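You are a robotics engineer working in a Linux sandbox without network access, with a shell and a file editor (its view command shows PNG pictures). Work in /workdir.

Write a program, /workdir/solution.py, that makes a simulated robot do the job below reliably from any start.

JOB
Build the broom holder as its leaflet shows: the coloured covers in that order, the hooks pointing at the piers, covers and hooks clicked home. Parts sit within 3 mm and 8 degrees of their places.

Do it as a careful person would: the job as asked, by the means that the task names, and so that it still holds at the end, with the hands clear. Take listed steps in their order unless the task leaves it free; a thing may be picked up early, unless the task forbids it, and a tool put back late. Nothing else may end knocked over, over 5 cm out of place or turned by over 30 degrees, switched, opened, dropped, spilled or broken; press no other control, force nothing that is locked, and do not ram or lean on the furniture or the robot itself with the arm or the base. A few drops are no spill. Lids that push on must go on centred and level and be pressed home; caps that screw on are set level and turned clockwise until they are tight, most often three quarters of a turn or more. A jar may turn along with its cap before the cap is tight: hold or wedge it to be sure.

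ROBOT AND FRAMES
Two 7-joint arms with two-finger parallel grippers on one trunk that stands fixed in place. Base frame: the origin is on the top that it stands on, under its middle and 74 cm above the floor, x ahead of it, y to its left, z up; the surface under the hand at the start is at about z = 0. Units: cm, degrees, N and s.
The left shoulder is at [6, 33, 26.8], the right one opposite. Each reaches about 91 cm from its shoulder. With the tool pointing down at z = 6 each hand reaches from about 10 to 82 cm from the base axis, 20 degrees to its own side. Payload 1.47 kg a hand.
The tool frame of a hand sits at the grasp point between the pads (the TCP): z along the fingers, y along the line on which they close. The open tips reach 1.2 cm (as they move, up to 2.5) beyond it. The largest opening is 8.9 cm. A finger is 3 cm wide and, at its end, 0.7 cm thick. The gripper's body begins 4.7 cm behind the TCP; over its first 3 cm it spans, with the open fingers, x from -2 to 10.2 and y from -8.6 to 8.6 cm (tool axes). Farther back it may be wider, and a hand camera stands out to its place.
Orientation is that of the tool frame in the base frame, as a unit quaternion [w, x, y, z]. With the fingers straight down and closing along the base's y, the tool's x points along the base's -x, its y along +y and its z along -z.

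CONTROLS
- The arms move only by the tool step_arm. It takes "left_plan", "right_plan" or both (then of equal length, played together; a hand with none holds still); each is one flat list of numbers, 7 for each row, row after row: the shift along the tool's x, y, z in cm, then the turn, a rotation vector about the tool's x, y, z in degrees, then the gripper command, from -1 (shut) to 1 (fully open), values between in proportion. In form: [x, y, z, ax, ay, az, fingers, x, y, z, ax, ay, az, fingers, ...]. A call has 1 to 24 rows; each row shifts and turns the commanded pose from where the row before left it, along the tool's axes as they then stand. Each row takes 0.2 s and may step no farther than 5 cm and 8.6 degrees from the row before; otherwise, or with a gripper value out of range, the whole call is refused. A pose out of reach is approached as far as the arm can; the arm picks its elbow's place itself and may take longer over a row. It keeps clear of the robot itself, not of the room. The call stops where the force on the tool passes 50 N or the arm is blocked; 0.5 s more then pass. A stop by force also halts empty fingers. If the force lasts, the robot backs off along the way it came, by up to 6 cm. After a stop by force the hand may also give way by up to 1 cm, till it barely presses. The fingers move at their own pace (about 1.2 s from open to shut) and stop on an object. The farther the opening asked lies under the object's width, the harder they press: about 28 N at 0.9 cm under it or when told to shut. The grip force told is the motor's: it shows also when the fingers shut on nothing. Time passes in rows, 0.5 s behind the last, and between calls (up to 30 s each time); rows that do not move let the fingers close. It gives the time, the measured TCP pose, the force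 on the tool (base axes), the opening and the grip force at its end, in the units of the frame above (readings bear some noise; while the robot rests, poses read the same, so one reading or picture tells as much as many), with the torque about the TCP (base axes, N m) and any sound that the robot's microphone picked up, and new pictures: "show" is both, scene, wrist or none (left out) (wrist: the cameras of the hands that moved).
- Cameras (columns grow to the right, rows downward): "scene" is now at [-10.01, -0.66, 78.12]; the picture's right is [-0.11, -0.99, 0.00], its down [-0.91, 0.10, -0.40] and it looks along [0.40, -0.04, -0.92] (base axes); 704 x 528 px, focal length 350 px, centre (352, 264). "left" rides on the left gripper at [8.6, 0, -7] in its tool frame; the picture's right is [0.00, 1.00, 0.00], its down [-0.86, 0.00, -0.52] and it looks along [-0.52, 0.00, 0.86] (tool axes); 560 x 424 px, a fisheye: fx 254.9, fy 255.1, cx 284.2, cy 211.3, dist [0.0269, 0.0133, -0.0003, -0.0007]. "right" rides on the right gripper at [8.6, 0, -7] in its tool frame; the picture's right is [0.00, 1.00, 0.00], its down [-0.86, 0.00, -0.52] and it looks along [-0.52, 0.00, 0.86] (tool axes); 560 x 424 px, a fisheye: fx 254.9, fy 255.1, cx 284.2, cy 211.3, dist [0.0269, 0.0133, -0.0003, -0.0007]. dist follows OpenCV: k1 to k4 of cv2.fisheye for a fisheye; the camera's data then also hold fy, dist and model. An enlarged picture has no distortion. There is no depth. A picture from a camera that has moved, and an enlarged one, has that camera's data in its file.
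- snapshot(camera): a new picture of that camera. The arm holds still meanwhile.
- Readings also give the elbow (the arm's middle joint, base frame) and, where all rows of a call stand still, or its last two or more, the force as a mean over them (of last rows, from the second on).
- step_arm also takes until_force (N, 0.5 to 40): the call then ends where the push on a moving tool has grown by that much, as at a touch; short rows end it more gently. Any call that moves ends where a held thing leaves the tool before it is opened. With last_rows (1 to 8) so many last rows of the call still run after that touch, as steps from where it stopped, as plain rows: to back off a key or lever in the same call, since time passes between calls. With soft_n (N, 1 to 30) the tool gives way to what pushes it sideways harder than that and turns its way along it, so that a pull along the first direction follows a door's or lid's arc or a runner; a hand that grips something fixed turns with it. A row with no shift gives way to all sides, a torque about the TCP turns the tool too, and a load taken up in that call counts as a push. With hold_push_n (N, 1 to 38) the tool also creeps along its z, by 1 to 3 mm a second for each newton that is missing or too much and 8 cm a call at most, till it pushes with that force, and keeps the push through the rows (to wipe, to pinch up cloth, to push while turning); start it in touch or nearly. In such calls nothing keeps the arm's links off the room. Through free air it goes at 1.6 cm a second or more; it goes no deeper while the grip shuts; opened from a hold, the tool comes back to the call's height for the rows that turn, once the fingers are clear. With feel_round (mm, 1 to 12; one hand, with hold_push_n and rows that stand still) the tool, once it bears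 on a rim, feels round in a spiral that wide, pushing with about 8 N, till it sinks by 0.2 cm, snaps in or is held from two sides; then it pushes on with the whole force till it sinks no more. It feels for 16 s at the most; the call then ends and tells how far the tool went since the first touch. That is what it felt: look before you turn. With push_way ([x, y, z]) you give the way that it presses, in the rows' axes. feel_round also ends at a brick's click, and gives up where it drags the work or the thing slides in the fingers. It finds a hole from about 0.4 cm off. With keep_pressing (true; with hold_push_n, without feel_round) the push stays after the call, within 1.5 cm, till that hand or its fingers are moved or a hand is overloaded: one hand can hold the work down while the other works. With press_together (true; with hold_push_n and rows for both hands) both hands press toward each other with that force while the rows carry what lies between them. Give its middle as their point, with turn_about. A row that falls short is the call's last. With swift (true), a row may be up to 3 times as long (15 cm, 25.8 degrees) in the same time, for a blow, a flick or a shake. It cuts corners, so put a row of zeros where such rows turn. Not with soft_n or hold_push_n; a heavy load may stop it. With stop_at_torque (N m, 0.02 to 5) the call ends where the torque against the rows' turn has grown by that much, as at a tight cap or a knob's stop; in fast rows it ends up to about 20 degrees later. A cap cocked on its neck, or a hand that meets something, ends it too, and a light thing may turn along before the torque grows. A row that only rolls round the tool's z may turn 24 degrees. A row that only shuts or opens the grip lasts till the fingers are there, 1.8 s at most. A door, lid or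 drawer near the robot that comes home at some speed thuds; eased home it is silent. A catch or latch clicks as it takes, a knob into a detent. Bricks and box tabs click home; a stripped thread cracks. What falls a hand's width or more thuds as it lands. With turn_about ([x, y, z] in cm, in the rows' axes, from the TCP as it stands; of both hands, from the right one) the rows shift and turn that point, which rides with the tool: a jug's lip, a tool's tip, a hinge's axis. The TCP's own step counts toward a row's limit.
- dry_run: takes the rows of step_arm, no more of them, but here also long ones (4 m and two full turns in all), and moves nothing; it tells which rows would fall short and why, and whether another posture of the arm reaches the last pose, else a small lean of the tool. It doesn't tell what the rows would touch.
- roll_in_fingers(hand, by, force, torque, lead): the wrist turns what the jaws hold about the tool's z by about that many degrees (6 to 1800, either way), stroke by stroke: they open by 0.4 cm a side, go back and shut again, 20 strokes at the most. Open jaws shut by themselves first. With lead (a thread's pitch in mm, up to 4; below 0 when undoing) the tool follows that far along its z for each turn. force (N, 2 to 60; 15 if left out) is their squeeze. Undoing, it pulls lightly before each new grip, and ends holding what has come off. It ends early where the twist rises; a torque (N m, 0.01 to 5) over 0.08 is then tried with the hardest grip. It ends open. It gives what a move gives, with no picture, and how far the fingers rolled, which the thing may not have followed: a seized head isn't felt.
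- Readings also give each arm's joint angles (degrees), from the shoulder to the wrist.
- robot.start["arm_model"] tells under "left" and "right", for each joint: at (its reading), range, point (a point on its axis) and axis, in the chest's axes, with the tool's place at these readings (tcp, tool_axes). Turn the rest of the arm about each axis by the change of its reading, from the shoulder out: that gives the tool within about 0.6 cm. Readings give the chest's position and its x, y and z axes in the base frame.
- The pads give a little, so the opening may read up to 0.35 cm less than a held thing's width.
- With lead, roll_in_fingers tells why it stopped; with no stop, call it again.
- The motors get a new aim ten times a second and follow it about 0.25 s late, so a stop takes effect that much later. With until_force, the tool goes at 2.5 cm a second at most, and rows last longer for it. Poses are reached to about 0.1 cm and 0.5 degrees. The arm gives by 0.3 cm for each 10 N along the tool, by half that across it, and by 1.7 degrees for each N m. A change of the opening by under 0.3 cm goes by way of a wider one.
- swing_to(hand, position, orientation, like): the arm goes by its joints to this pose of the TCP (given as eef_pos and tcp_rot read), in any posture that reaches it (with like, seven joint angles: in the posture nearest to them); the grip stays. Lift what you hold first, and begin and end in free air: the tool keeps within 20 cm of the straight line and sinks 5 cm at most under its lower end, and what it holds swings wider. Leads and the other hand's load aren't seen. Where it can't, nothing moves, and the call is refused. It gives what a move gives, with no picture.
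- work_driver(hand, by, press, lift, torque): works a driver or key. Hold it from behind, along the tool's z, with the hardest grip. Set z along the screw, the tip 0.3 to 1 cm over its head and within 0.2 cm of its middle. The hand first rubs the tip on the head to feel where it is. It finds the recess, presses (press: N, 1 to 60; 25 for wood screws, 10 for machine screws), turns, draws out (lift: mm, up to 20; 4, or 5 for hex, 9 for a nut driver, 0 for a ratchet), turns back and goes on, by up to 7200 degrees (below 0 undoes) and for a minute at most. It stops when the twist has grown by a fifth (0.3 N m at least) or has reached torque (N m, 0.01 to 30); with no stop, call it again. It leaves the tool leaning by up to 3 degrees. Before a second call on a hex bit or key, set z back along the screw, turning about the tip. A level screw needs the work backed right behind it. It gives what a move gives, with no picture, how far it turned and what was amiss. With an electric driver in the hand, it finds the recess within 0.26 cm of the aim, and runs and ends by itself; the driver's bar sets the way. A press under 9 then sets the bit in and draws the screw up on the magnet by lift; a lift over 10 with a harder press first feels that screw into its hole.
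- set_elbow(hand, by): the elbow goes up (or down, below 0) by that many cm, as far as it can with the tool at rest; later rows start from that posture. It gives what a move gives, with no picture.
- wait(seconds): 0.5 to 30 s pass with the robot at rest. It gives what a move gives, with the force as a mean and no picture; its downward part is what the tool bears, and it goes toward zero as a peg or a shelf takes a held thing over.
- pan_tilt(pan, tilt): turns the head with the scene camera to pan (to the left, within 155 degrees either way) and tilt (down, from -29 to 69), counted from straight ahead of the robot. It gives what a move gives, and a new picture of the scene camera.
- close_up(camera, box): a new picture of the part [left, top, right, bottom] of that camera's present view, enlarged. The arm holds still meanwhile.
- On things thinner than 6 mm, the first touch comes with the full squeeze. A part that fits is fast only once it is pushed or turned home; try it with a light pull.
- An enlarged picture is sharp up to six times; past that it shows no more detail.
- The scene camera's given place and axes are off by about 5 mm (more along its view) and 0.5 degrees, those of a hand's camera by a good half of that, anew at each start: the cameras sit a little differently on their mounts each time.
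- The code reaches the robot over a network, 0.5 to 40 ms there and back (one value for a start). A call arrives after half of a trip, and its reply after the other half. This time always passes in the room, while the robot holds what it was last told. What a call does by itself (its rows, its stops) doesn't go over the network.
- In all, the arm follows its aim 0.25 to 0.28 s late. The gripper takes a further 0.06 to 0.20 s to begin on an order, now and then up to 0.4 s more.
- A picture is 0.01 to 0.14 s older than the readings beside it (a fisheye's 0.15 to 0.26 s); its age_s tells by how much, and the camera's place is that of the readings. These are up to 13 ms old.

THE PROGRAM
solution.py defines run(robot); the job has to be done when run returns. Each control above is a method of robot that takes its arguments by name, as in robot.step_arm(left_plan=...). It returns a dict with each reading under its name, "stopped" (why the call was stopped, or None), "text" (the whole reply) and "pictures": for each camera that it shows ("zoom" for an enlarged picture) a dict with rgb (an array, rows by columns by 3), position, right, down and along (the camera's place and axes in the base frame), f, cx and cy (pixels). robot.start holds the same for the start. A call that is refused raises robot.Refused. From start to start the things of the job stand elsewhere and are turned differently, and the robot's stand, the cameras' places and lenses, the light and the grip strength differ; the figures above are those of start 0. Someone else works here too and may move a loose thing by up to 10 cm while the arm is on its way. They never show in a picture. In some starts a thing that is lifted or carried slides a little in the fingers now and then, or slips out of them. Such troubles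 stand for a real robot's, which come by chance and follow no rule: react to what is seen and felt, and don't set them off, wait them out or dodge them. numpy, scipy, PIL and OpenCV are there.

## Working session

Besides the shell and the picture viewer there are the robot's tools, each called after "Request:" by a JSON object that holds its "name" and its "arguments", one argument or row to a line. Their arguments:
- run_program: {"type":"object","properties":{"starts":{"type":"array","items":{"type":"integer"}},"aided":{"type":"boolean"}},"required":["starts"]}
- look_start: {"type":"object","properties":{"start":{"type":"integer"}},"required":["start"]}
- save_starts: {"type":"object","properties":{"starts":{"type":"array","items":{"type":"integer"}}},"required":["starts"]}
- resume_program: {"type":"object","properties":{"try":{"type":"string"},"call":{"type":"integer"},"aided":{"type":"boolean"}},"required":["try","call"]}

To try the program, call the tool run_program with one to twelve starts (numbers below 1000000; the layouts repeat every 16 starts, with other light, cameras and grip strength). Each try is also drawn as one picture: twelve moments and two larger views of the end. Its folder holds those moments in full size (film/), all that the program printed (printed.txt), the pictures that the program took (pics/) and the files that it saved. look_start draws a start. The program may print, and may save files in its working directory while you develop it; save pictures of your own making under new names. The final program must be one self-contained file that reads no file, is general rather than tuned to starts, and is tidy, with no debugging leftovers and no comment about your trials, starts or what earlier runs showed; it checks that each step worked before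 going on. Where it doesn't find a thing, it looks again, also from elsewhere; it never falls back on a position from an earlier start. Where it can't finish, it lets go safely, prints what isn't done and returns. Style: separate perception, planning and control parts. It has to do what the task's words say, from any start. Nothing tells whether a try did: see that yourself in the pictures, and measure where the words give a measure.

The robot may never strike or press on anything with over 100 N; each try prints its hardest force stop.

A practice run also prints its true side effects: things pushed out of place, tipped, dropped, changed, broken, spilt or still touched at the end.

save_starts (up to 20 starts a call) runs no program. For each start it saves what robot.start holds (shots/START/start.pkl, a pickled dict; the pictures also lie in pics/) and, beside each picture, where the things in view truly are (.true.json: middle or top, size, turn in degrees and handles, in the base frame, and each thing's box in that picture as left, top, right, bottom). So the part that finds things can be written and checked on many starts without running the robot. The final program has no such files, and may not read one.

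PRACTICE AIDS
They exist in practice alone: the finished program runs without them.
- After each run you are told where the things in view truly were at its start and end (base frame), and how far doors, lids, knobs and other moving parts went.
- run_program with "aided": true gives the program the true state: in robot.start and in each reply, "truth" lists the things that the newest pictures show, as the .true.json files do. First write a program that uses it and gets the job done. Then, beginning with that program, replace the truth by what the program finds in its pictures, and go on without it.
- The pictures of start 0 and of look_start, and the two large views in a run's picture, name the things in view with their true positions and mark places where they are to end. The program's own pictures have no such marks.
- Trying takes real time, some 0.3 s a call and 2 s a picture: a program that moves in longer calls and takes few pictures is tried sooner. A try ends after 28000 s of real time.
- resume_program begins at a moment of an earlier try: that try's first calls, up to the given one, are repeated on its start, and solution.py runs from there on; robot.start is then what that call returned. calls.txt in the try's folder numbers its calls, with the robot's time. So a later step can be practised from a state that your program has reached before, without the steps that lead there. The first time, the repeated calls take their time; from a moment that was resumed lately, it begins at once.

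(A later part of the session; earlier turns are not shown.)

View /workdir/pics/m0.png

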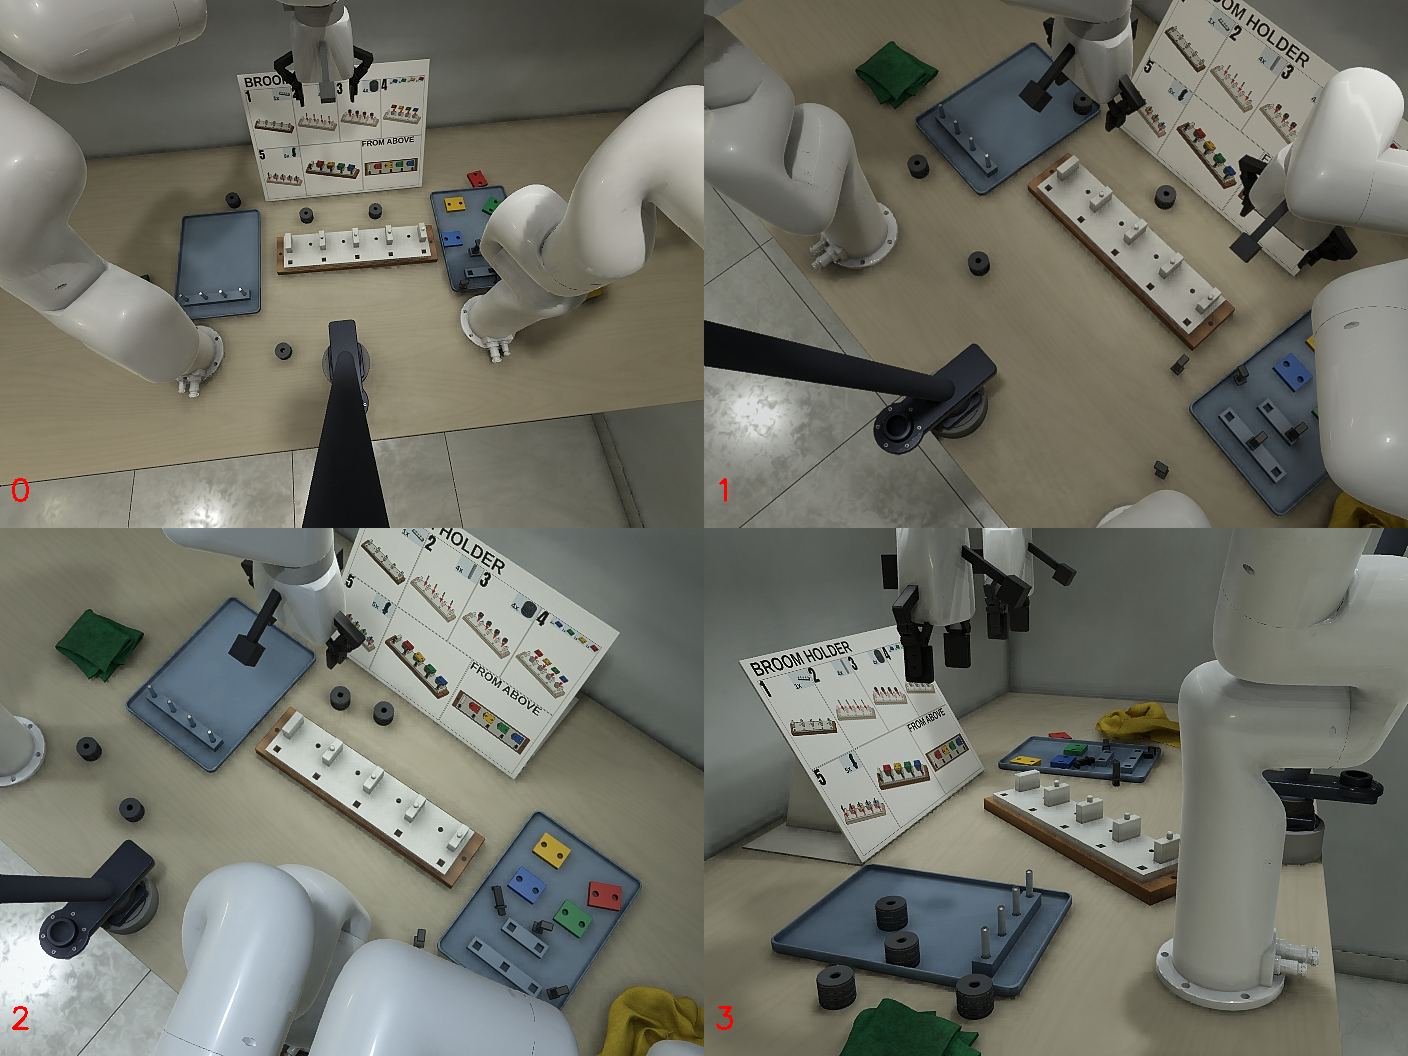

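View /workdir/pics/m1.png

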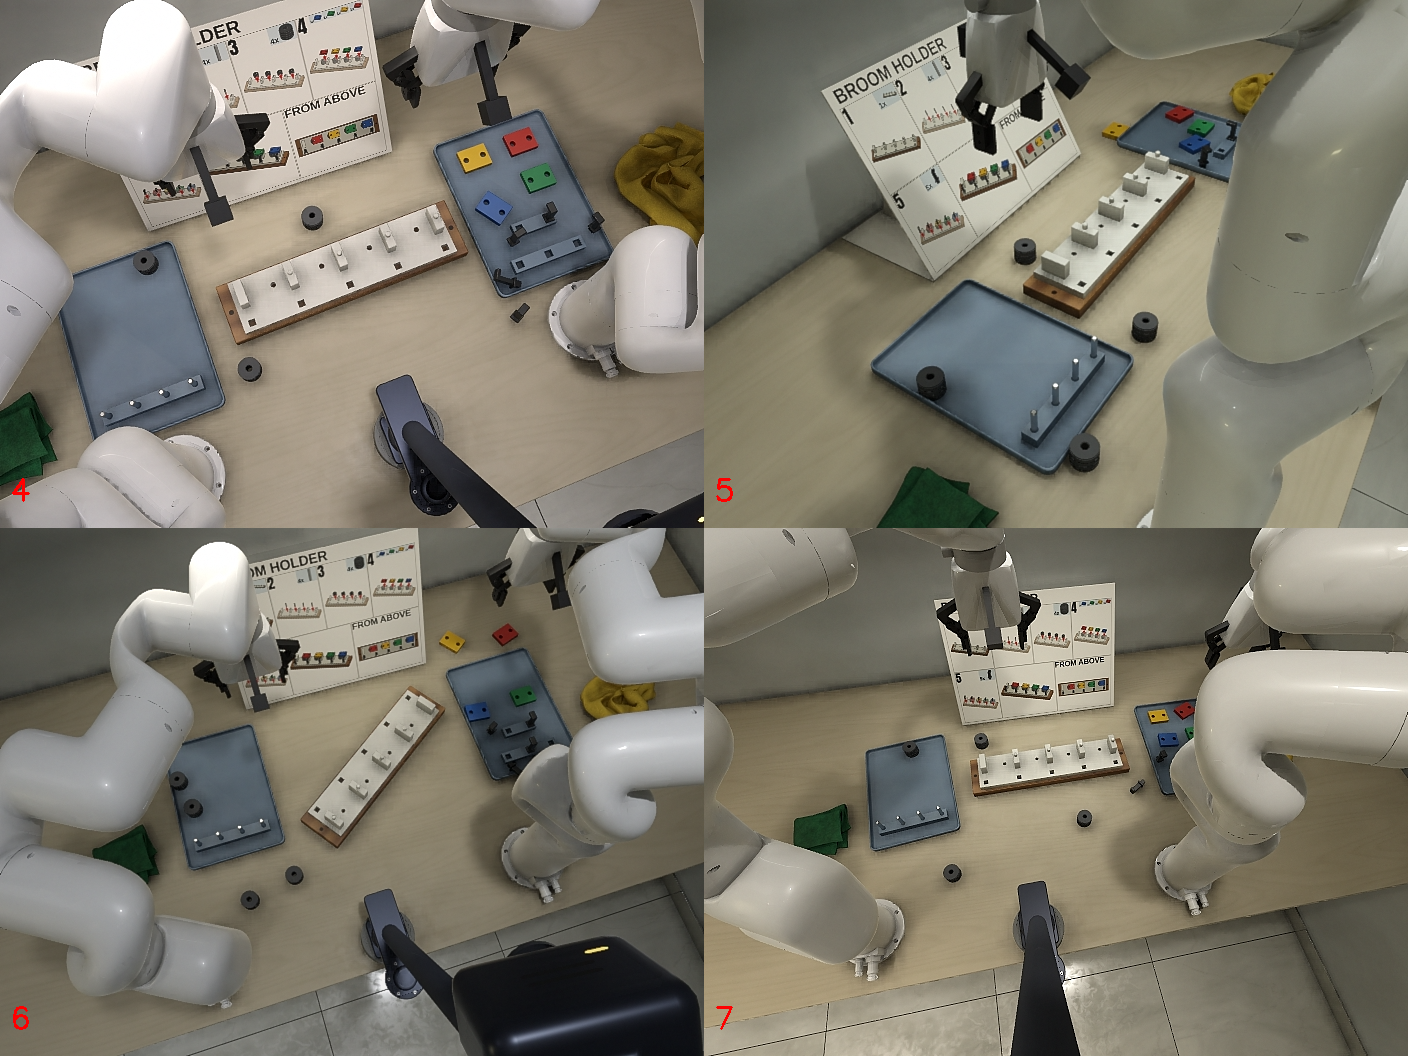

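View /workdir/pics/m2.png

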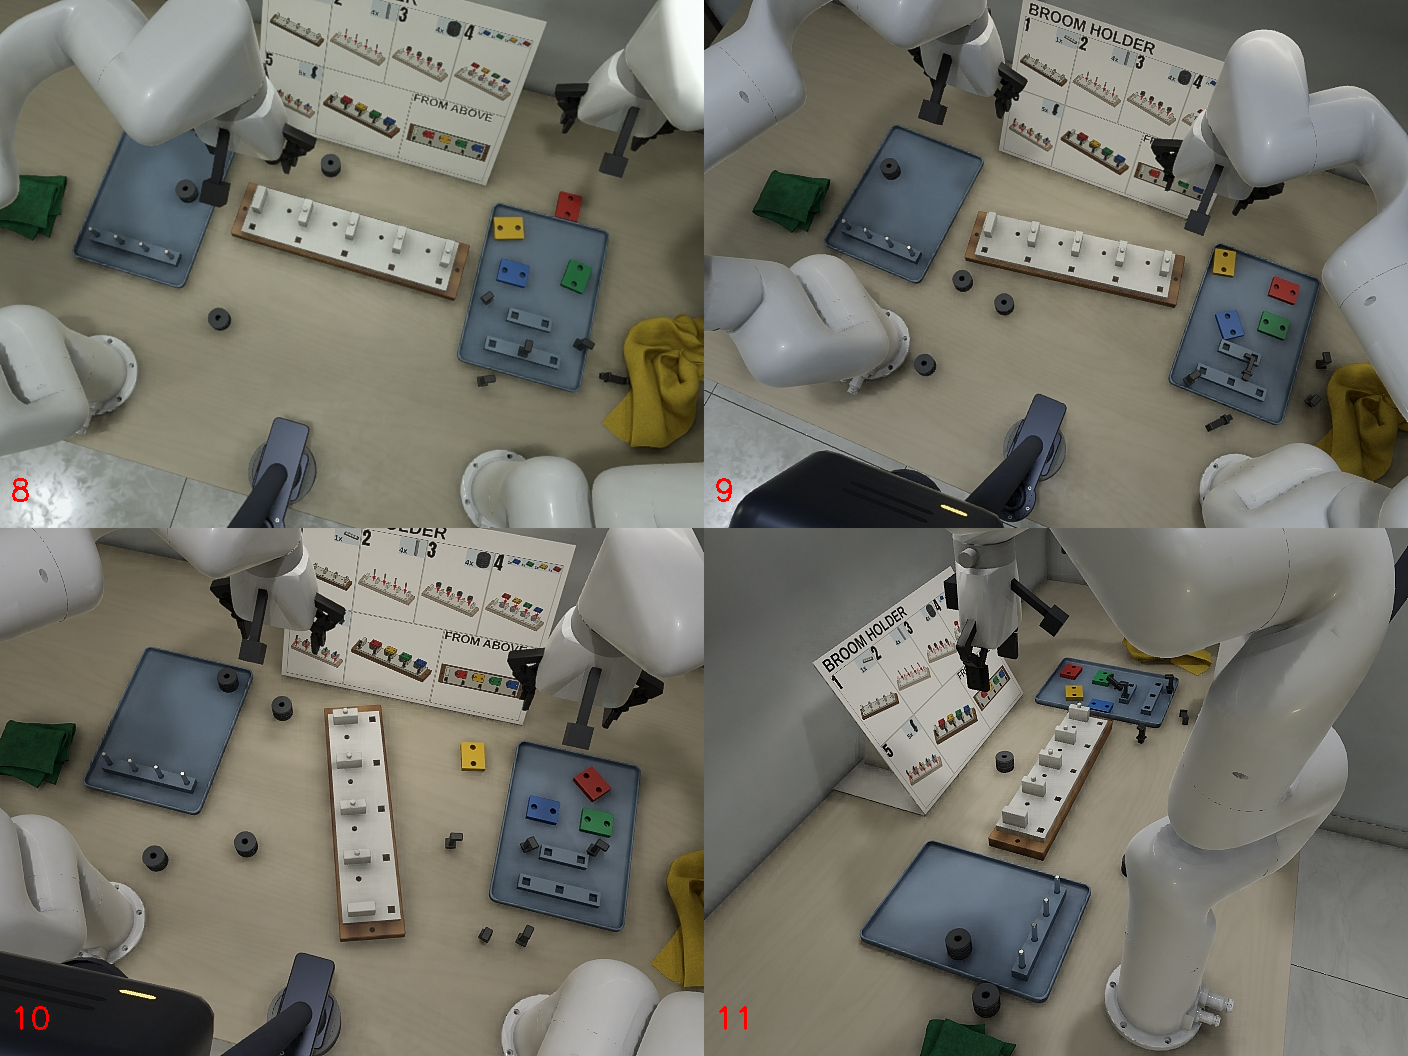

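View /workdir/pics/m3.png

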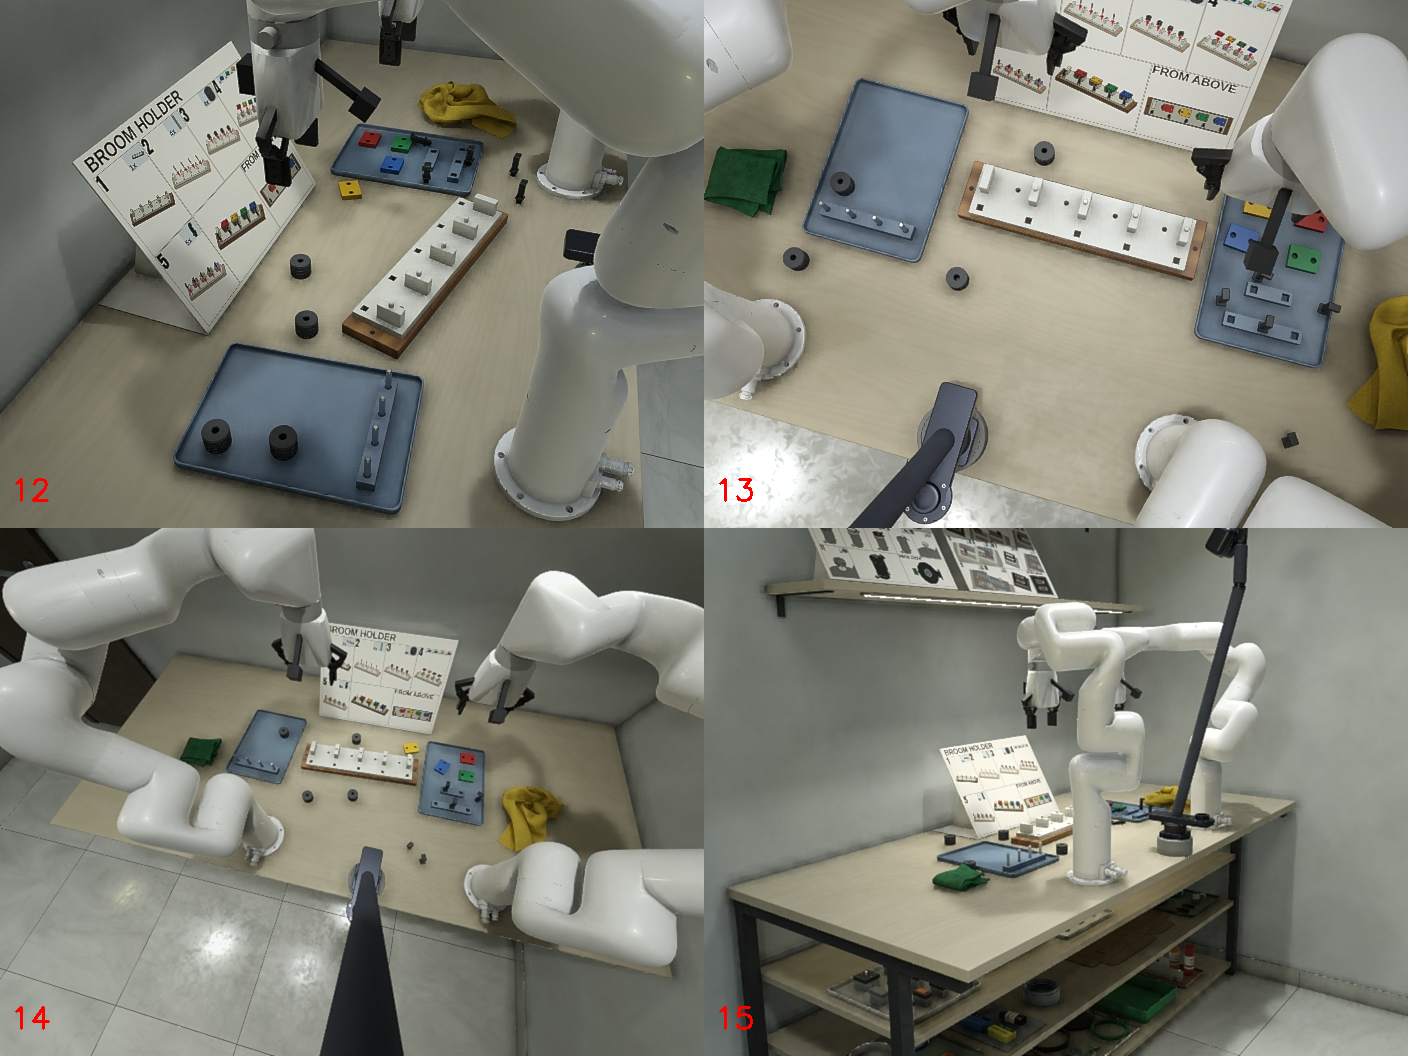

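```bash
cd /workdir; cat > tl.py <<'E'
import json,glob
for s in range(16):
    seen={}
    for c in ['scene','left','right']:
        d=json.load(open(f'shots/{s}/pics/000_{c}.true.json'))
        for t in d['things']:
            seen[(t['name'],tuple(t['centre']))]=t
    print('---',s)
    by={}
    for k,t in sorted(seen.items()):
        by.setdefault(t['name'],[]).append(t)
    for n,l in by.items():
        if n=='steel axle': print('  axle',l[0]['centre'],l[-1]['centre'],len(l),[t['tilt'] for t in l])
        elif n=='rubber roller': print('  roller',[(t['centre'],t['tilt']) for t in l])
        elif n=='cloth hook': print('  hook',[(t['centre'],t['yaw'],t['tilt'],t['foot_top_z']) for t in l])
        else: print('  ',n,[(t['centre'],t['yaw'],t['tilt']) for t in l], [k for k in l[0] if k not in ('name','centre','size','yaw','tilt','foot_top_z','box')] or '')
E
python3 tl.py | sed 's/, /,/g'
```

```text
--- 0
   blue cover [([27.4,-29.3,1.0],-90.0,0)] 
  hook [([14.6,-28.6,2.7],1.0,0,[0.4,4.9]),([15.6,-37.0,2.1],0.0,84,[1.0,3.1]),([15.7,-44.7,2.7],75.0,0,[0.4,4.9])]
   green cover [([35.5,-42.0,1.0],140.0,0)] 
   holder rail [([27.2,-5.2,3.5],-91.0,0)] 
   red cover [([44.7,-40.3,0.6],-168.0,0)] 
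  roller [([4.3,13.4,1.4],0),([37.4,-11.3,1.4],0),([38.1,6.4,1.4],0),([45.0,25.4,1.4],0)]
  axle [18.3,21.9,2.9] [18.3,35.1,2.9] 4 [0,0,0,0]
   yellow cover [([37.3,-32.3,1.0],-90.0,0)] 
--- 1
   blue cover [([41.9,-30.5,1.0],-94.0,0)] 
  hook [([16.2,-27.4,2.3],17.0,0,[0.0,4.5]),([29.3,-18.4,2.3],-87.0,0,[0.0,4.5]),([29.4,-33.7,2.8],-94.0,0,[0.5,5.0])]
   green cover [([41.2,-38.9,1.0],-94.0,0)] 
   holder rail [([37.5,1.7,3.5],-89.0,0)] 
   red cover [([49.3,-39.5,1.0],-98.0,0)] 
  roller [([17.3,15.3,1.4],0),([21.0,36.4,1.4],0),([48.7,3.9,1.4],0),([50.9,27.2,1.8],0)]
  axle [29.9,28.2,2.9] [30.3,41.4,2.9] 4 [0,0,0,0]
   yellow cover [([48.9,-31.0,1.0],-94.0,0)] 
--- 2
   blue cover [([40.3,-47.3,1.0],-90.0,0)] 
  hook [([17.8,-52.8,2.3],-10.0,0,[0.0,4.5]),([23.2,-39.1,2.3],-59.0,0,[0.0,4.5]),([29.3,-59.4,2.7],-126.0,0,[0.4,4.9])]
   green cover [([40.3,-55.7,1.0],-90.0,0)] 
   holder rail [([36.8,-18.7,3.5],-88.0,0)] 
   red cover [([46.3,-57.7,1.0],-62.0,0)] 
  roller [([11.3,9.3,1.4],0),([14.6,22.2,1.4],0),([47.5,-4.6,1.4],0),([49.8,-12.1,1.4],0)]
  axle [28.3,6.9,2.9] [28.3,20.1,2.9] 4 [0,0,0,0]
   yellow cover [([47.3,-47.3,1.0],-90.0,0)] 
--- 3
   blue cover [([40.4,-27.3,1.0],-91.0,0)] 
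  hook [([16.3,-28.1,2.3],-63.0,0,[0.0,4.5]),([25.7,-37.8,1.2],98.0,94,[0.2,2.1]),([28.6,-19.6,2.3],-143.0,0,[0.0,4.5])]
   green cover [([40.3,-35.7,1.0],-90.0,0)] 
   holder rail [([27.7,6.1,3.5],143.0,0)] 
   red cover [([46.3,-44.6,0.6],125.0,0)] 
  roller [([27.1,45.6,1.4],0),([36.9,41.4,1.8],0),([40.1,48.2,1.4],0),([41.8,34.9,1.8],0)]
  axle [28.3,26.9,2.9] [28.3,40.1,2.9] 4 [0,0,0,0]
   yellow cover [([47.0,-24.5,1.0],170.0,0)] 
--- 4
   blue cover [([28.1,-26.7,1.0],33.0,0)] 
  hook [([10.6,-22.9,2.3],-153.0,0,[0.0,4.5]),([16.3,-23.7,1.5],-123.0,74,[0.1,2.9]),([19.5,-40.1,2.7],-79.0,0,[0.4,4.9])]
   green cover [([30.3,-35.7,1.0],-90.0,0)] 
   holder rail [([27.0,-0.1,3.5],-89.0,0)] 
   red cover [([37.3,-35.7,1.0],-90.0,0)] 
  roller [([17.5,18.6,1.4],0),([36.9,1.4,1.4],0),([36.9,51.0,1.4],0),([39.2,28.4,1.8],0)]
  axle [18.3,26.9,2.9] [18.3,40.1,2.9] 4 [0,0,0,0]
   yellow cover [([37.3,-27.3,1.0],-90.0,0)] 
--- 5
   blue cover [([38.4,-40.3,1.0],-108.0,0)] 
  hook [([17.6,-46.0,0.8],-145.0,94,[-0.2,1.7]),([25.9,-50.4,2.7],93.0,0,[0.4,4.9]),([26.1,-29.2,2.3],153.0,0,[0.0,4.5])]
   green cover [([39.9,-46.9,1.0],-91.0,0)] 
   holder rail [([37.8,-9.0,3.5],-90.0,0)] 
   red cover [([45.8,-49.7,1.0],78.0,0)] 
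  roller [([21.1,28.9,1.4],0),([24.3,8.0,1.4],0),([41.7,31.0,1.8],0),([46.8,3.8,1.4],0)]
  axle [27.2,16.5,2.9] [27.3,29.7,2.9] 4 [0,0,0,0]
   yellow cover [([53.7,-37.2,0.6],-89.0,0)] 
--- 6
   blue cover [([39.7,-34.3,1.0],84.0,0)] 
  hook [([24.2,-36.8,1.4],104.0,69,[-0.6,3.3]),([25.4,-45.7,2.7],104.0,0,[0.4,4.9]),([28.1,-41.5,2.8],-89.0,0,[0.5,5.0])]
   green cover [([40.4,-45.4,1.0],-89.0,0)] 
   holder rail [([34.8,-9.1,3.5],126.0,0)] 
   red cover [([56.7,-48.1,0.6],-71.0,0)] 
  roller [([14.6,23.2,1.4],0),([16.7,13.7,1.4],0),([36.2,29.8,1.8],0),([43.0,31.5,1.8],0)]
  axle [28.3,16.9,2.9] [28.3,30.1,2.9] 4 [0,0,0,0]
   yellow cover [([58.5,-35.6,0.6],-143.0,0)] 
--- 7
   blue cover [([40.3,-41.2,1.0],83.0,0)] 
  hook [([11.0,-42.7,0.8],-103.0,94,[-0.2,1.7]),([16.8,-43.4,2.3],78.0,0,[0.0,4.5]),([28.4,-29.3,1.0],-149.0,98,[-0.4,2.5])]
   green cover [([41.1,-49.2,1.0],-91.0,0)] 
   holder rail [([37.8,-9.0,3.5],-90.0,0)] 
   red cover [([49.0,-49.0,1.0],114.0,0)] 
  roller [([14.7,16.4,1.4],0),([22.1,-14.3,1.4],0),([48.3,7.2,1.4],0),([48.7,25.1,1.8],0)]
  axle [27.7,31.1,2.9] [29.0,17.9,2.9] 4 [0,0,0,0]
   yellow cover [([48.3,-41.0,1.0],-91.0,0)] 
--- 8
   blue cover [([40.3,-27.3,1.0],-90.0,0)] 
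  hook [([21.7,-26.6,2.3],-157.0,0,[0.0,4.5]),([27.7,-46.5,1.0],3.0,98,[-0.4,2.5]),([28.2,-31.5,2.8],-90.0,0,[0.5,5.0])]
   green cover [([42.6,-37.5,1.0],-9.0,0)] 
   holder rail [([38.4,0.3,3.5],-91.0,0)] 
   red cover [([54.4,-34.0,0.6],-179.0,0)] 
  roller [([19.7,17.0,1.4],0),([39.1,29.4,1.8],0),([49.9,17.6,1.4],0),([50.4,7.2,1.4],0)]
  axle [27.3,27.9,2.9] [27.6,41.1,2.9] 4 [0,0,0,0]
   yellow cover [([47.7,-24.9,1.0],106.0,0)] 
--- 9
   blue cover [([32.5,-23.5,1.0],-145.0,0)] 
  hook [([15.7,-26.8,0.7],47.0,75,[-1.0,2.4]),([20.6,-20.0,2.7],-124.0,0,[0.4,4.9]),([24.5,-39.8,2.3],64.0,0,[0.0,4.5])]
   green cover [([35.3,-30.7,1.0],-90.0,0)] 
   holder rail [([33.9,6.3,3.5],-81.0,0)] 
   red cover [([42.3,-30.7,1.0],-90.0,0)] 
  roller [([5.8,22.8,1.4],0),([20.9,14.6,1.4],0),([22.1,23.3,1.4],0),([37.3,45.6,1.8],0)]
  axle [23.1,33.7,2.9] [23.4,46.9,2.9] 4 [0,0,0,0]
   yellow cover [([43.4,-19.2,1.0],12.0,0)] 
--- 10
   blue cover [([40.3,-27.3,1.0],-90.0,0)] 
  hook [([17.9,-21.9,2.3],74.0,0,[0.0,4.5]),([19.3,-27.4,2.3],-105.0,0,[0.0,4.5]),([31.1,-14.6,2.3],-168.0,0,[0.0,4.5])]
   green cover [([40.3,-35.7,1.0],-90.0,0)] 
   holder rail [([32.2,0.1,3.5],19.0,0)] 
   red cover [([46.8,-34.2,1.0],48.0,0)] 
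  roller [([17.2,28.8,1.4],0),([22.9,16.1,1.4],0),([47.6,17.9,1.4],0),([50.4,28.4,1.8],0)]
  axle [30.3,28.4,2.9] [30.4,41.6,2.9] 4 [0,0,0,0]
   yellow cover [([47.1,-14.8,0.6],-167.0,0)] 
--- 11
   blue cover [([32.4,-29.1,1.0],-1.0,0)] 
  hook [([15.0,-32.2,0.7],19.0,75,[-1.0,2.4]),([20.2,-40.6,2.7],-68.0,0,[0.4,4.9]),([21.5,-20.6,2.3],-18.0,0,[0.0,4.5])]
   green cover [([35.3,-40.7,1.0],-90.0,0)] 
   holder rail [([32.8,-4.0,3.5],-90.0,0)] 
   red cover [([43.1,-40.9,1.0],86.0,0)] 
  roller [([14.3,12.4,1.4],0),([25.7,40.9,1.4],0),([32.7,34.9,1.8],0),([43.5,-4.2,1.4],0)]
  axle [23.3,21.9,2.9] [23.3,35.1,2.9] 4 [0,0,0,0]
   yellow cover [([39.4,-32.3,1.0],111.0,0)] 
--- 12
   blue cover [([40.3,-27.3,1.0],-90.0,0)] 
  hook [([14.6,-23.2,2.3],168.0,0,[0.0,4.5]),([16.7,-32.4,2.3],170.0,0,[0.0,4.5]),([25.8,-32.4,2.7],-12.0,0,[0.4,4.9])]
   green cover [([40.3,-35.7,1.0],-90.0,0)] 
   holder rail [([26.3,1.1,3.5],73.0,0)] 
   red cover [([47.3,-35.7,1.0],-90.0,0)] 
  roller [([37.2,39.5,1.8],0),([41.5,19.6,1.4],0),([45.4,41.1,1.8],0),([46.9,7.6,1.4],0)]
  axle [26.2,40.8,2.9] [27.1,27.6,2.9] 4 [0,0,0,0]
   yellow cover [([46.0,-16.9,0.6],-64.0,0)] 
--- 13
   blue cover [([41.5,-35.0,1.0],-96.0,0)] 
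  hook [([12.9,-48.2,2.3],-59.0,0,[0.0,4.5]),([28.8,-41.1,2.8],-89.0,0,[0.5,5.0]),([31.1,-33.9,2.7],-80.0,0,[0.4,4.9])]
   green cover [([41.0,-45.1,1.0],-89.0,0)] 
   holder rail [([37.8,-9.6,3.5],-90.0,0)] 
   red cover [([48.0,-45.0,1.0],-89.0,0)] 
  roller [([19.2,32.4,1.4],0),([23.1,6.7,1.4],0),([33.0,29.3,1.8],0),([46.9,-0.7,1.4],0)]
  axle [28.3,16.9,2.9] [28.3,30.1,2.9] 4 [0,0,0,0]
   yellow cover [([47.9,-36.6,1.0],-89.0,0)] 
--- 14
   blue cover [([42.1,-17.5,1.0],-23.0,0)] 
  hook [([9.4,-14.4,2.3],-66.0,0,[0.0,4.5]),([12.3,-10.3,2.3],61.0,0,[0.0,4.5]),([28.2,-21.5,2.8],-90.0,0,[0.5,5.0])]
   green cover [([40.3,-25.7,1.0],-90.0,0)] 
   holder rail [([36.9,9.9,3.5],-87.0,0)] 
   red cover [([47.3,-25.7,1.0],-90.0,0)] 
  roller [([21.1,23.5,1.4],0),([24.8,9.6,1.4],0),([43.2,39.2,1.8],0),([46.6,13.3,1.4],0)]
  axle [28.0,37.1,2.9] [28.4,50.3,2.9] 4 [0,0,0,0]
   yellow cover [([47.5,-6.2,0.6],-68.0,0)] 
--- 15
   blue cover [([41.2,-29.6,1.0],-93.0,0)] 
  hook [([17.6,-26.5,2.3],94.0,0,[0.0,4.5]),([25.6,-32.2,2.7],42.0,0,[0.4,4.9]),([29.8,-18.7,0.8],50.0,94,[-0.2,1.7])]
   green cover [([40.8,-36.9,1.0],95.0,0)] 
   holder rail [([39.4,0.1,3.5],-88.0,0)] 
   red cover [([47.8,-38.4,1.0],-93.0,0)] 
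  roller [([25.0,19.5,1.4],0),([34.6,46.7,1.4],0),([48.5,16.9,1.4],0),([57.9,30.2,1.4],0)]
  axle [25.6,28.5,2.9] [25.8,41.7,2.9] 4 [0,0,0,0]
   yellow cover [([49.3,-26.6,1.0],178.0,0)] 
```

```bash
cd /workdir; cat > solution.py <<'E'
import numpy as np, cv2, pickle
from scipy.spatial.transform import Rotation as Rot
def q2R(q): return Rot.from_quat([q[1],q[2],q[3],q[0]]).as_matrix()
def R2q(R):
    q=Rot.from_matrix(R).as_quat(); return [q[3],q[0],q[1],q[2]]
DOWN=np.array([[-1.,0,0],[0,1,0],[0,0,-1]])
def Rz(a): return Rot.from_euler('z',a,degrees=True).as_matrix()
def Ry(a): return Rot.from_euler('y',a,degrees=True).as_matrix()
S={}
def goto(robot,h,p,R,g=1):
    for it in range(3):
        p0=np.array(S['r'][h+'_eef_pos']);R0=q2R(S['r'][h+'_tcp_rot'])
        rv=Rot.from_matrix(R0.T@R).as_rotvec(degrees=True)
        d=np.linalg.norm(np.array(p)-p0)
        if d<0.3 and np.linalg.norm(rv)<1: break
        n=int(max(np.ceil(d/4.5),np.ceil(np.linalg.norm(rv)/8),1))
        rows=[];Rc=R0
        for i in range(min(n,24)):
            rows+=list(Rc.T@(np.array(p)-p0)/n)+list(rv/n)+[g]
            Rc=Rc@Rot.from_rotvec(rv/n,degrees=True).as_matrix()
        S['r']=robot.step_arm(**{h+'_plan':[float(v) for v in rows]})
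        print(S['r']['text'])
def run(robot):
    S['r']=robot.start
    goto(robot,'left',[36,-5,30],Ry(-20)@DOWN)
    r=robot.snapshot(camera='left'); print(r['text'], r.keys())
    for box in ([100,30,460,300],[140,60,290,170],[270,60,420,170],[140,150,290,260],[270,150,420,260]):
        r=robot.close_up(camera='left',box=box); print(r['text'],{k:(v.shape if k=='rgb' else v) for k,v in r['pictures']['zoom'].items()})
    goto(robot,'left',[27,-5,15],DOWN)
    r=robot.snapshot(camera='left')
    r=robot.close_up(camera='left',box=[200,140,368,270])
    goto(robot,'left',[30,30,25],DOWN)
    r=robot.snapshot(camera='left')
    goto(robot,'right',[30,-38,25],DOWN)
    r=robot.snapshot(camera='right')
    r=robot.close_up(camera='right',box=[180,0,390,160])
    r=robot.snapshot(camera='scene')
    r=robot.close_up(camera='scene',box=[235,55,435,205])
    r=robot.close_up(camera='scene',box=[300,125,420,195])
E
```

```text
(no output)
```

Request:
{"name": "run_program", "arguments": {
  "starts": [0],
  "aided": true
}}

```text
start 0: the program ran to its end; ended at 9 s after 19 calls; force stops 0; side effects: none; picture: runs/002_start0/film.png
truly, at the start (base frame, cm): holder rail middle [27.2, -5.2, 3.5], turned -91.0 degrees; steel axle middle [18.3, 35.1, 2.9], turned -90.0 degrees; rubber roller middle [4.3, 13.4, 1.4], turned 140.0 degrees; steel axle middle [18.3, 30.7, 2.9], turned -90.0 degrees; rubber roller middle [38.1, 6.4, 1.4], turned 0.0 degrees; steel axle middle [18.3, 26.3, 2.9], turned -90.0 degrees; rubber roller middle [45.0, 25.4, 1.4], turned 67.0 degrees; steel axle middle [18.3, 21.9, 2.9], turned -90.0 degrees; rubber roller middle [37.4, -11.3, 1.4], turned -148.0 degrees; red cover middle [44.7, -40.3, 0.6], turned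 -168.0 degrees; yellow cover middle [37.3, -32.3, 1.0], turned -90.0 degrees; green cover middle [35.5, -42.0, 1.0], turned 140.0 degrees; blue cover middle [27.4, -29.3, 1.0], turned -90.0 degrees; cloth hook middle [14.6, -28.6, 2.7], turned 1.0 degrees; cloth hook middle [15.6, -37.0, 2.1], turned 0.0 degrees; cloth hook middle [15.7, -44.7, 2.7], turned 75.0 degrees
truly, at the end (base frame, cm): holder rail middle [27.2, -5.2, 3.5], turned -91.0 degrees; steel axle middle [18.3, 35.1, 2.9], turned -90.0 degrees; rubber roller middle [4.3, 13.4, 1.4], turned 140.0 degrees; steel axle middle [18.3, 30.7, 2.9], turned -90.0 degrees; rubber roller middle [38.1, 6.4, 1.4], turned 0.0 degrees; steel axle middle [18.3, 26.3, 2.9], turned -90.0 degrees; rubber roller middle [45.0, 25.4, 1.4], turned 67.0 degrees; steel axle middle [18.3, 21.9, 2.9], turned -90.0 degrees; rubber roller middle [37.4, -11.3, 1.4], turned -148.0 degrees; red cover middle [44.7, -40.3, 0.6], turned -168.0 degrees; yellow cover middle [37.3, -32.3, 1.0], turned -90.0 degrees; green cover middle [35.5, -42.0, 1.0], turned 140.0 degrees; blue cover middle [27.4, -29.3, 1.0], turned -90.0 degrees; cloth hook middle [14.6, -28.6, 2.7], turned 1.0 degrees; cloth hook middle [15.6, -37.0, 2.1], turned 0.0 degrees; cloth hook middle [15.7, -44.7, 2.7], turned 75.0 degrees
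 [0.01, 0.01, 26.8]
chest axes: [[1.0, 0.0, 0.0], [0.0, 1.0, 0.0], [0.0, 0.0, 1.0]]
head pan, tilt: [-6.2, 66.4]
t: 3.4
left_eef_pos: [26.98, -4.98, 15.05]
left_tcp_rot: [0.0, 0.002, 1.0, -0.001]
left_contact_force: [0.5, 0.2, -0.1]
left_ft_torque: [0.0, 0.0, 0.0]
left_grip_width: 8.87
left_gripper_force: 0.0
left_joint angles: [41.4, -1.0, 19.6, 131.7, 0.6, 49.2, -119.5]
left_elbow: [8.21, 28.98, 55.78]
right_eef_pos: [22.0, -69.72, 35.33]
right_tcp_rot: [0.0, 0.0, 1.0, 0.0]
right_contact_force: [0.5, 0.1, 0.5]
right_ft_torque: [0.02, -0.03, 0.02]
right_grip_width: 8.87
right_gripper_force: 0.1
right_joint angles: [-63.7, -15.0, -2.4, 111.9, -0.6, 83.0, 114.1]
right_elbow: [4.69, -31.06, 56.31]
left joints allow a turn about the tool's z of: [50.0, -290.0]
chest position: [0.01, 0.01, 26.8]
chest axes: [[1.0, 0.0, 0.0], [0.0, 1.0, 0.0], [0.0, 0.0, 1.0]]
head pan, tilt: [-6.2, 66.4]
t: 6.5
left_eef_pos: [30.03, 29.9, 25.21]
left_tcp_rot: [-0.002, -0.002, 1.0, 0.001]
left_contact_force: [-0.2, -0.3, 0.7]
left_ft_torque: [0.01, -0.02, 0.02]
left_grip_width: 8.87
left_gripper_force: 0.0
left_joint angles: [25.1, -49.7, -13.3, 151.2, -10.3, 78.2, -161.2]
left_elbow: [-10.83, 42.55, 49.73]
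right_eef_pos: [22.0, -69.72, 35.34]
right_tcp_rot: [0.0, 0.0, 1.0, 0.0]
right_contact_force: [-0.7, 0.6, -2.0]
right_ft_torque: [-0.02, -0.02, 0.02]
right_grip_width: 8.87
right_gripper_force: 0.1
right_joint angles: [-63.7, -15.0, -2.4, 112.0, -0.6, 83.0, 114.1]
right_elbow: [4.69, -31.06, 56.31]
left joints allow a turn about the tool's z of: [90.0, -290.0]
chest position: [0.01, 0.01, 26.8]
chest axes: [[1.0, 0.0, 0.0], [0.0, 1.0, 0.0], [0.0, 0.0, 1.0]]
head pan, tilt: [-6.2, 66.4]
t: 8.7
left_eef_pos: [30.03, 29.91, 25.2]
left_tcp_rot: [-0.002, -0.002, 1.0, 0.001]
left_contact_force: [-0.6, -0.4, 0.3]
left_ft_torque: [-0.02, 0.01, 0.01]
left_grip_width: 8.87
left_gripper_force: 0.0
left_joint angles: [25.1, -49.7, -13.3, 151.2, -10.3, 78.2, -161.2]
left_elbow: [-10.83, 42.55, 49.73]
right_eef_pos: [29.95, -38.02, 25.06]
right_tcp_rot: [-0.001, 0.0, 1.0, -0.003]
right_contact_force: [-0.5, 0.5, 0.2]
right_ft_torque: [-0.02, 0.0, 0.02]
right_grip_width: 8.87
right_gripper_force: 0.2
right_joint angles: [-45.6, -53.7, 25.0, 150.7, 19.8, 80.8, 146.6]
right_elbow: [-6.98, -16.56, 48.12]
right joints allow a turn about the tool's z of: [90.0, -360.0]
chest position: [0.01, 0.01, 26.8]
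chest axes: [[1.0, 0.0, 0.0], [0.0, 1.0, 0.0], [0.0, 0.0, 1.0]]
head pan, tilt: [-6.2, 66.4]
```

```bash
cd /workdir; ls -R runs/002_start0; cat runs/002_start0/calls.txt; grep -v -e elbow -e joint -e chest -e right_ -e left_ runs/002_start0/printed.txt | cut -c1-500
```

```text
runs/002_start0:
calls.txt
film
film.png
pics
printed.txt
solution.py

runs/002_start0/film:
00_0s.png
01_0s.png
02_7s.png
03_7s.png
04_7s.png
05_7s.png
06_9s.png
07_9s.png
08_9s.png
09_9s.png
10_9s.png
11_9s.png

runs/002_start0/pics:
000_left.json
000_left.png
000_right.json
000_right.png
000_scene.json
000_scene.png
002_left.json
002_left.png
003_zoom.json
003_zoom.png
004_zoom.json
004_zoom.png
005_zoom.json
005_zoom.png
006_zoom.json
006_zoom.png
007_zoom.json
007_zoom.png
010_left.json
010_left.png
011_zoom.json
011_zoom.png
014_left.json
014_left.png
016_right.json
016_right.png
017_zoom.json
017_zoom.png
018_scene.json
018_scene.png
019_zoom.json
019_zoom.png
020_zoom.json
020_zoom.png
1 1.2 s step_arm
2 1.2 s snapshot
3 1.2 s close_up
4 1.2 s close_up
5 1.3 s close_up
6 1.3 s close_up
7 1.3 s close_up
8 2.7 s step_arm
9 3.4 s step_arm
10 3.4 s snapshot
11 3.4 s close_up
12 6.5 s step_arm
13 6.6 s snapshot
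14 8.7 s step_arm
15 8.7 s snapshot
16 8.8 s close_up
17 8.8 s snapshot
18 8.8 s close_up
19 8.8 s close_up
t: 1.2
head pan, tilt: [-6.2, 66.4]
taken dict_keys(['stopped', 'text', 'taken', 'truth', 'pictures'])
1.07 times; it has an f, cx and cy of its own {'position': array([25.32, -4.75, 33.61]), 'right': array([-3.7e-03,  1.0e+00, -3.0e-04]), 'down': array([0.6266, 0.0024, 0.7793]), 'along': array([ 0.7793,  0.0027, -0.6266]), 'f': 273.8, 'cx': 289.3, 'cy': 362.8, 'age_s': 0.222, 'rgb': (560, 560, 3)}
2.98 times; it has an f, cx and cy of its own {'position': array([25.32, -4.76, 33.62]), 'right': array([-3.2e-03,  1.0e+00, -4.0e-04]), 'down': array([0.6268, 0.0022, 0.7792]), 'along': array([ 0.7791,  0.0022, -0.6268]), 'f': 758.4, 'cx': 540.6, 'cy': 625.2, 'age_s': 0.229, 'rgb': (560, 560, 3)}
3.03 times; it has an f, cx and cy of its own {'position': array([25.32, -4.76, 33.63]), 'right': array([-3.e-03,  1.e+00, -4.e-04]), 'down': array([0.6268, 0.0021, 0.7791]), 'along': array([ 0.7791,  0.002 , -0.6268]), 'f': 773.2, 'cx': 48.1, 'cy': 627.8, 'age_s': 0.249, 'rgb': (560, 560, 3)}
3.31 times; it has an f, cx and cy of its own {'position': array([25.32, -4.77, 33.64]), 'right': array([-2.6e-03,  1.0e+00, -6.0e-04]), 'down': array([0.627, 0.002, 0.779]), 'along': array([ 0.779 ,  0.0017, -0.627 ]), 'f': 844.2, 'cx': 540.1, 'cy': 304.1, 'age_s': 0.222, 'rgb': (560, 560, 3)}
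3.37 times; it has an f, cx and cy of its own {'position': array([25.32, -4.77, 33.65]), 'right': array([-2.5e-03,  1.0e+00, -6.0e-04]), 'down': array([0.627 , 0.002 , 0.7789]), 'along': array([ 0.7789,  0.0015, -0.627 ]), 'f': 859.3, 'cx': 48.4, 'cy': 304.3, 'age_s': 0.242, 'rgb': (560, 560, 3)}
t: 2.7
head pan, tilt: [-6.2, 66.4]
t: 3.4
head pan, tilt: [-6.2, 66.4]
t: 6.5
head pan, tilt: [-6.2, 66.4]
t: 8.7
head pan, tilt: [-6.2, 66.4]
```

View /workdir/runs/002_start0/film.png

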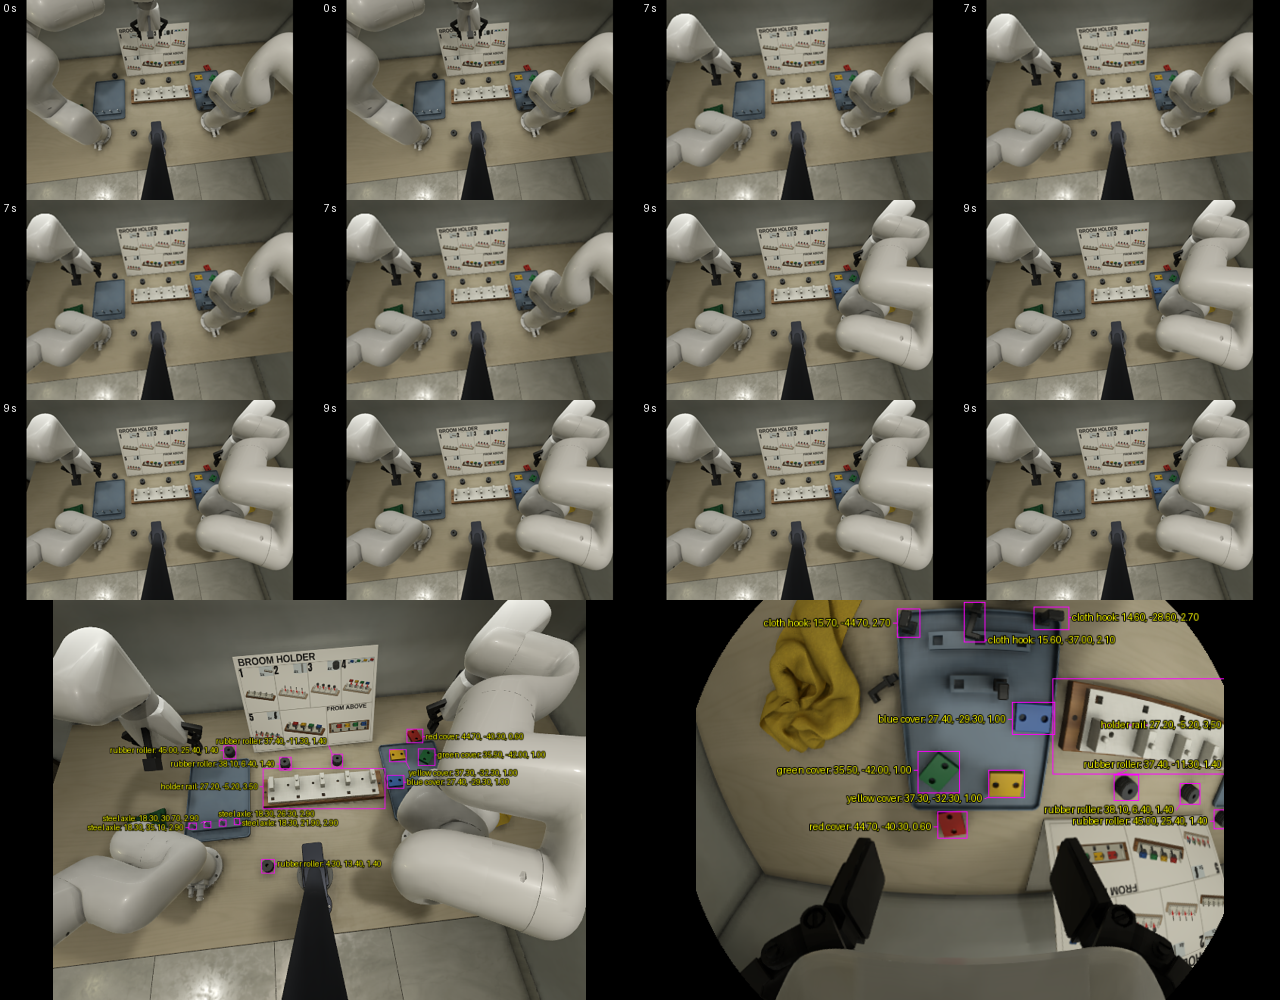

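```bash
cd /workdir; cat > mo.py <<'E'
import sys,cv2,numpy as np
# usage: mo.py out cols size files... (suffix :r rotates 180)
out,cols,size=sys.argv[1],int(sys.argv[2]),int(sys.argv[3])
ims=[]
for f in sys.argv[4:]:
    rot=f.endswith(':r'); f=f[:-2] if rot else f
    im=cv2.imread(f)
    if rot: im=im[::-1,::-1].copy()
    s=size/max(im.shape[:2]); im=cv2.resize(im,None,fx=s,fy=s,interpolation=cv2.INTER_AREA if s<1 else cv2.INTER_CUBIC)
    cv2.putText(im,f.split('/')[-1][:-4],(3,14),0,0.45,(0,255,255),1)
    ims.append(im)
h=max(i.shape[0] for i in ims);w=max(i.shape[1] for i in ims)
ims=[np.pad(i,((0,h-i.shape[0]),(0,w-i.shape[1]),(0,0))) for i in ims]
while len(ims)%cols: ims.append(np.zeros_like(ims[0]))
cv2.imwrite(out,np.vstack([np.hstack(ims[i:i+cols]) for i in range(0,len(ims),cols)]))
E
P=runs/002_start0/pics; python3 mo.py pics/a.png 2 700 $P/007_zoom.png:r $P/006_zoom.png:r $P/005_zoom.png:r $P/004_zoom.png:r; python3 mo.py pics/b.png 2 700 $P/010_left.png $P/011_zoom.png $P/017_zoom.png $P/020_zoom.png
```

```text
(no output)
```

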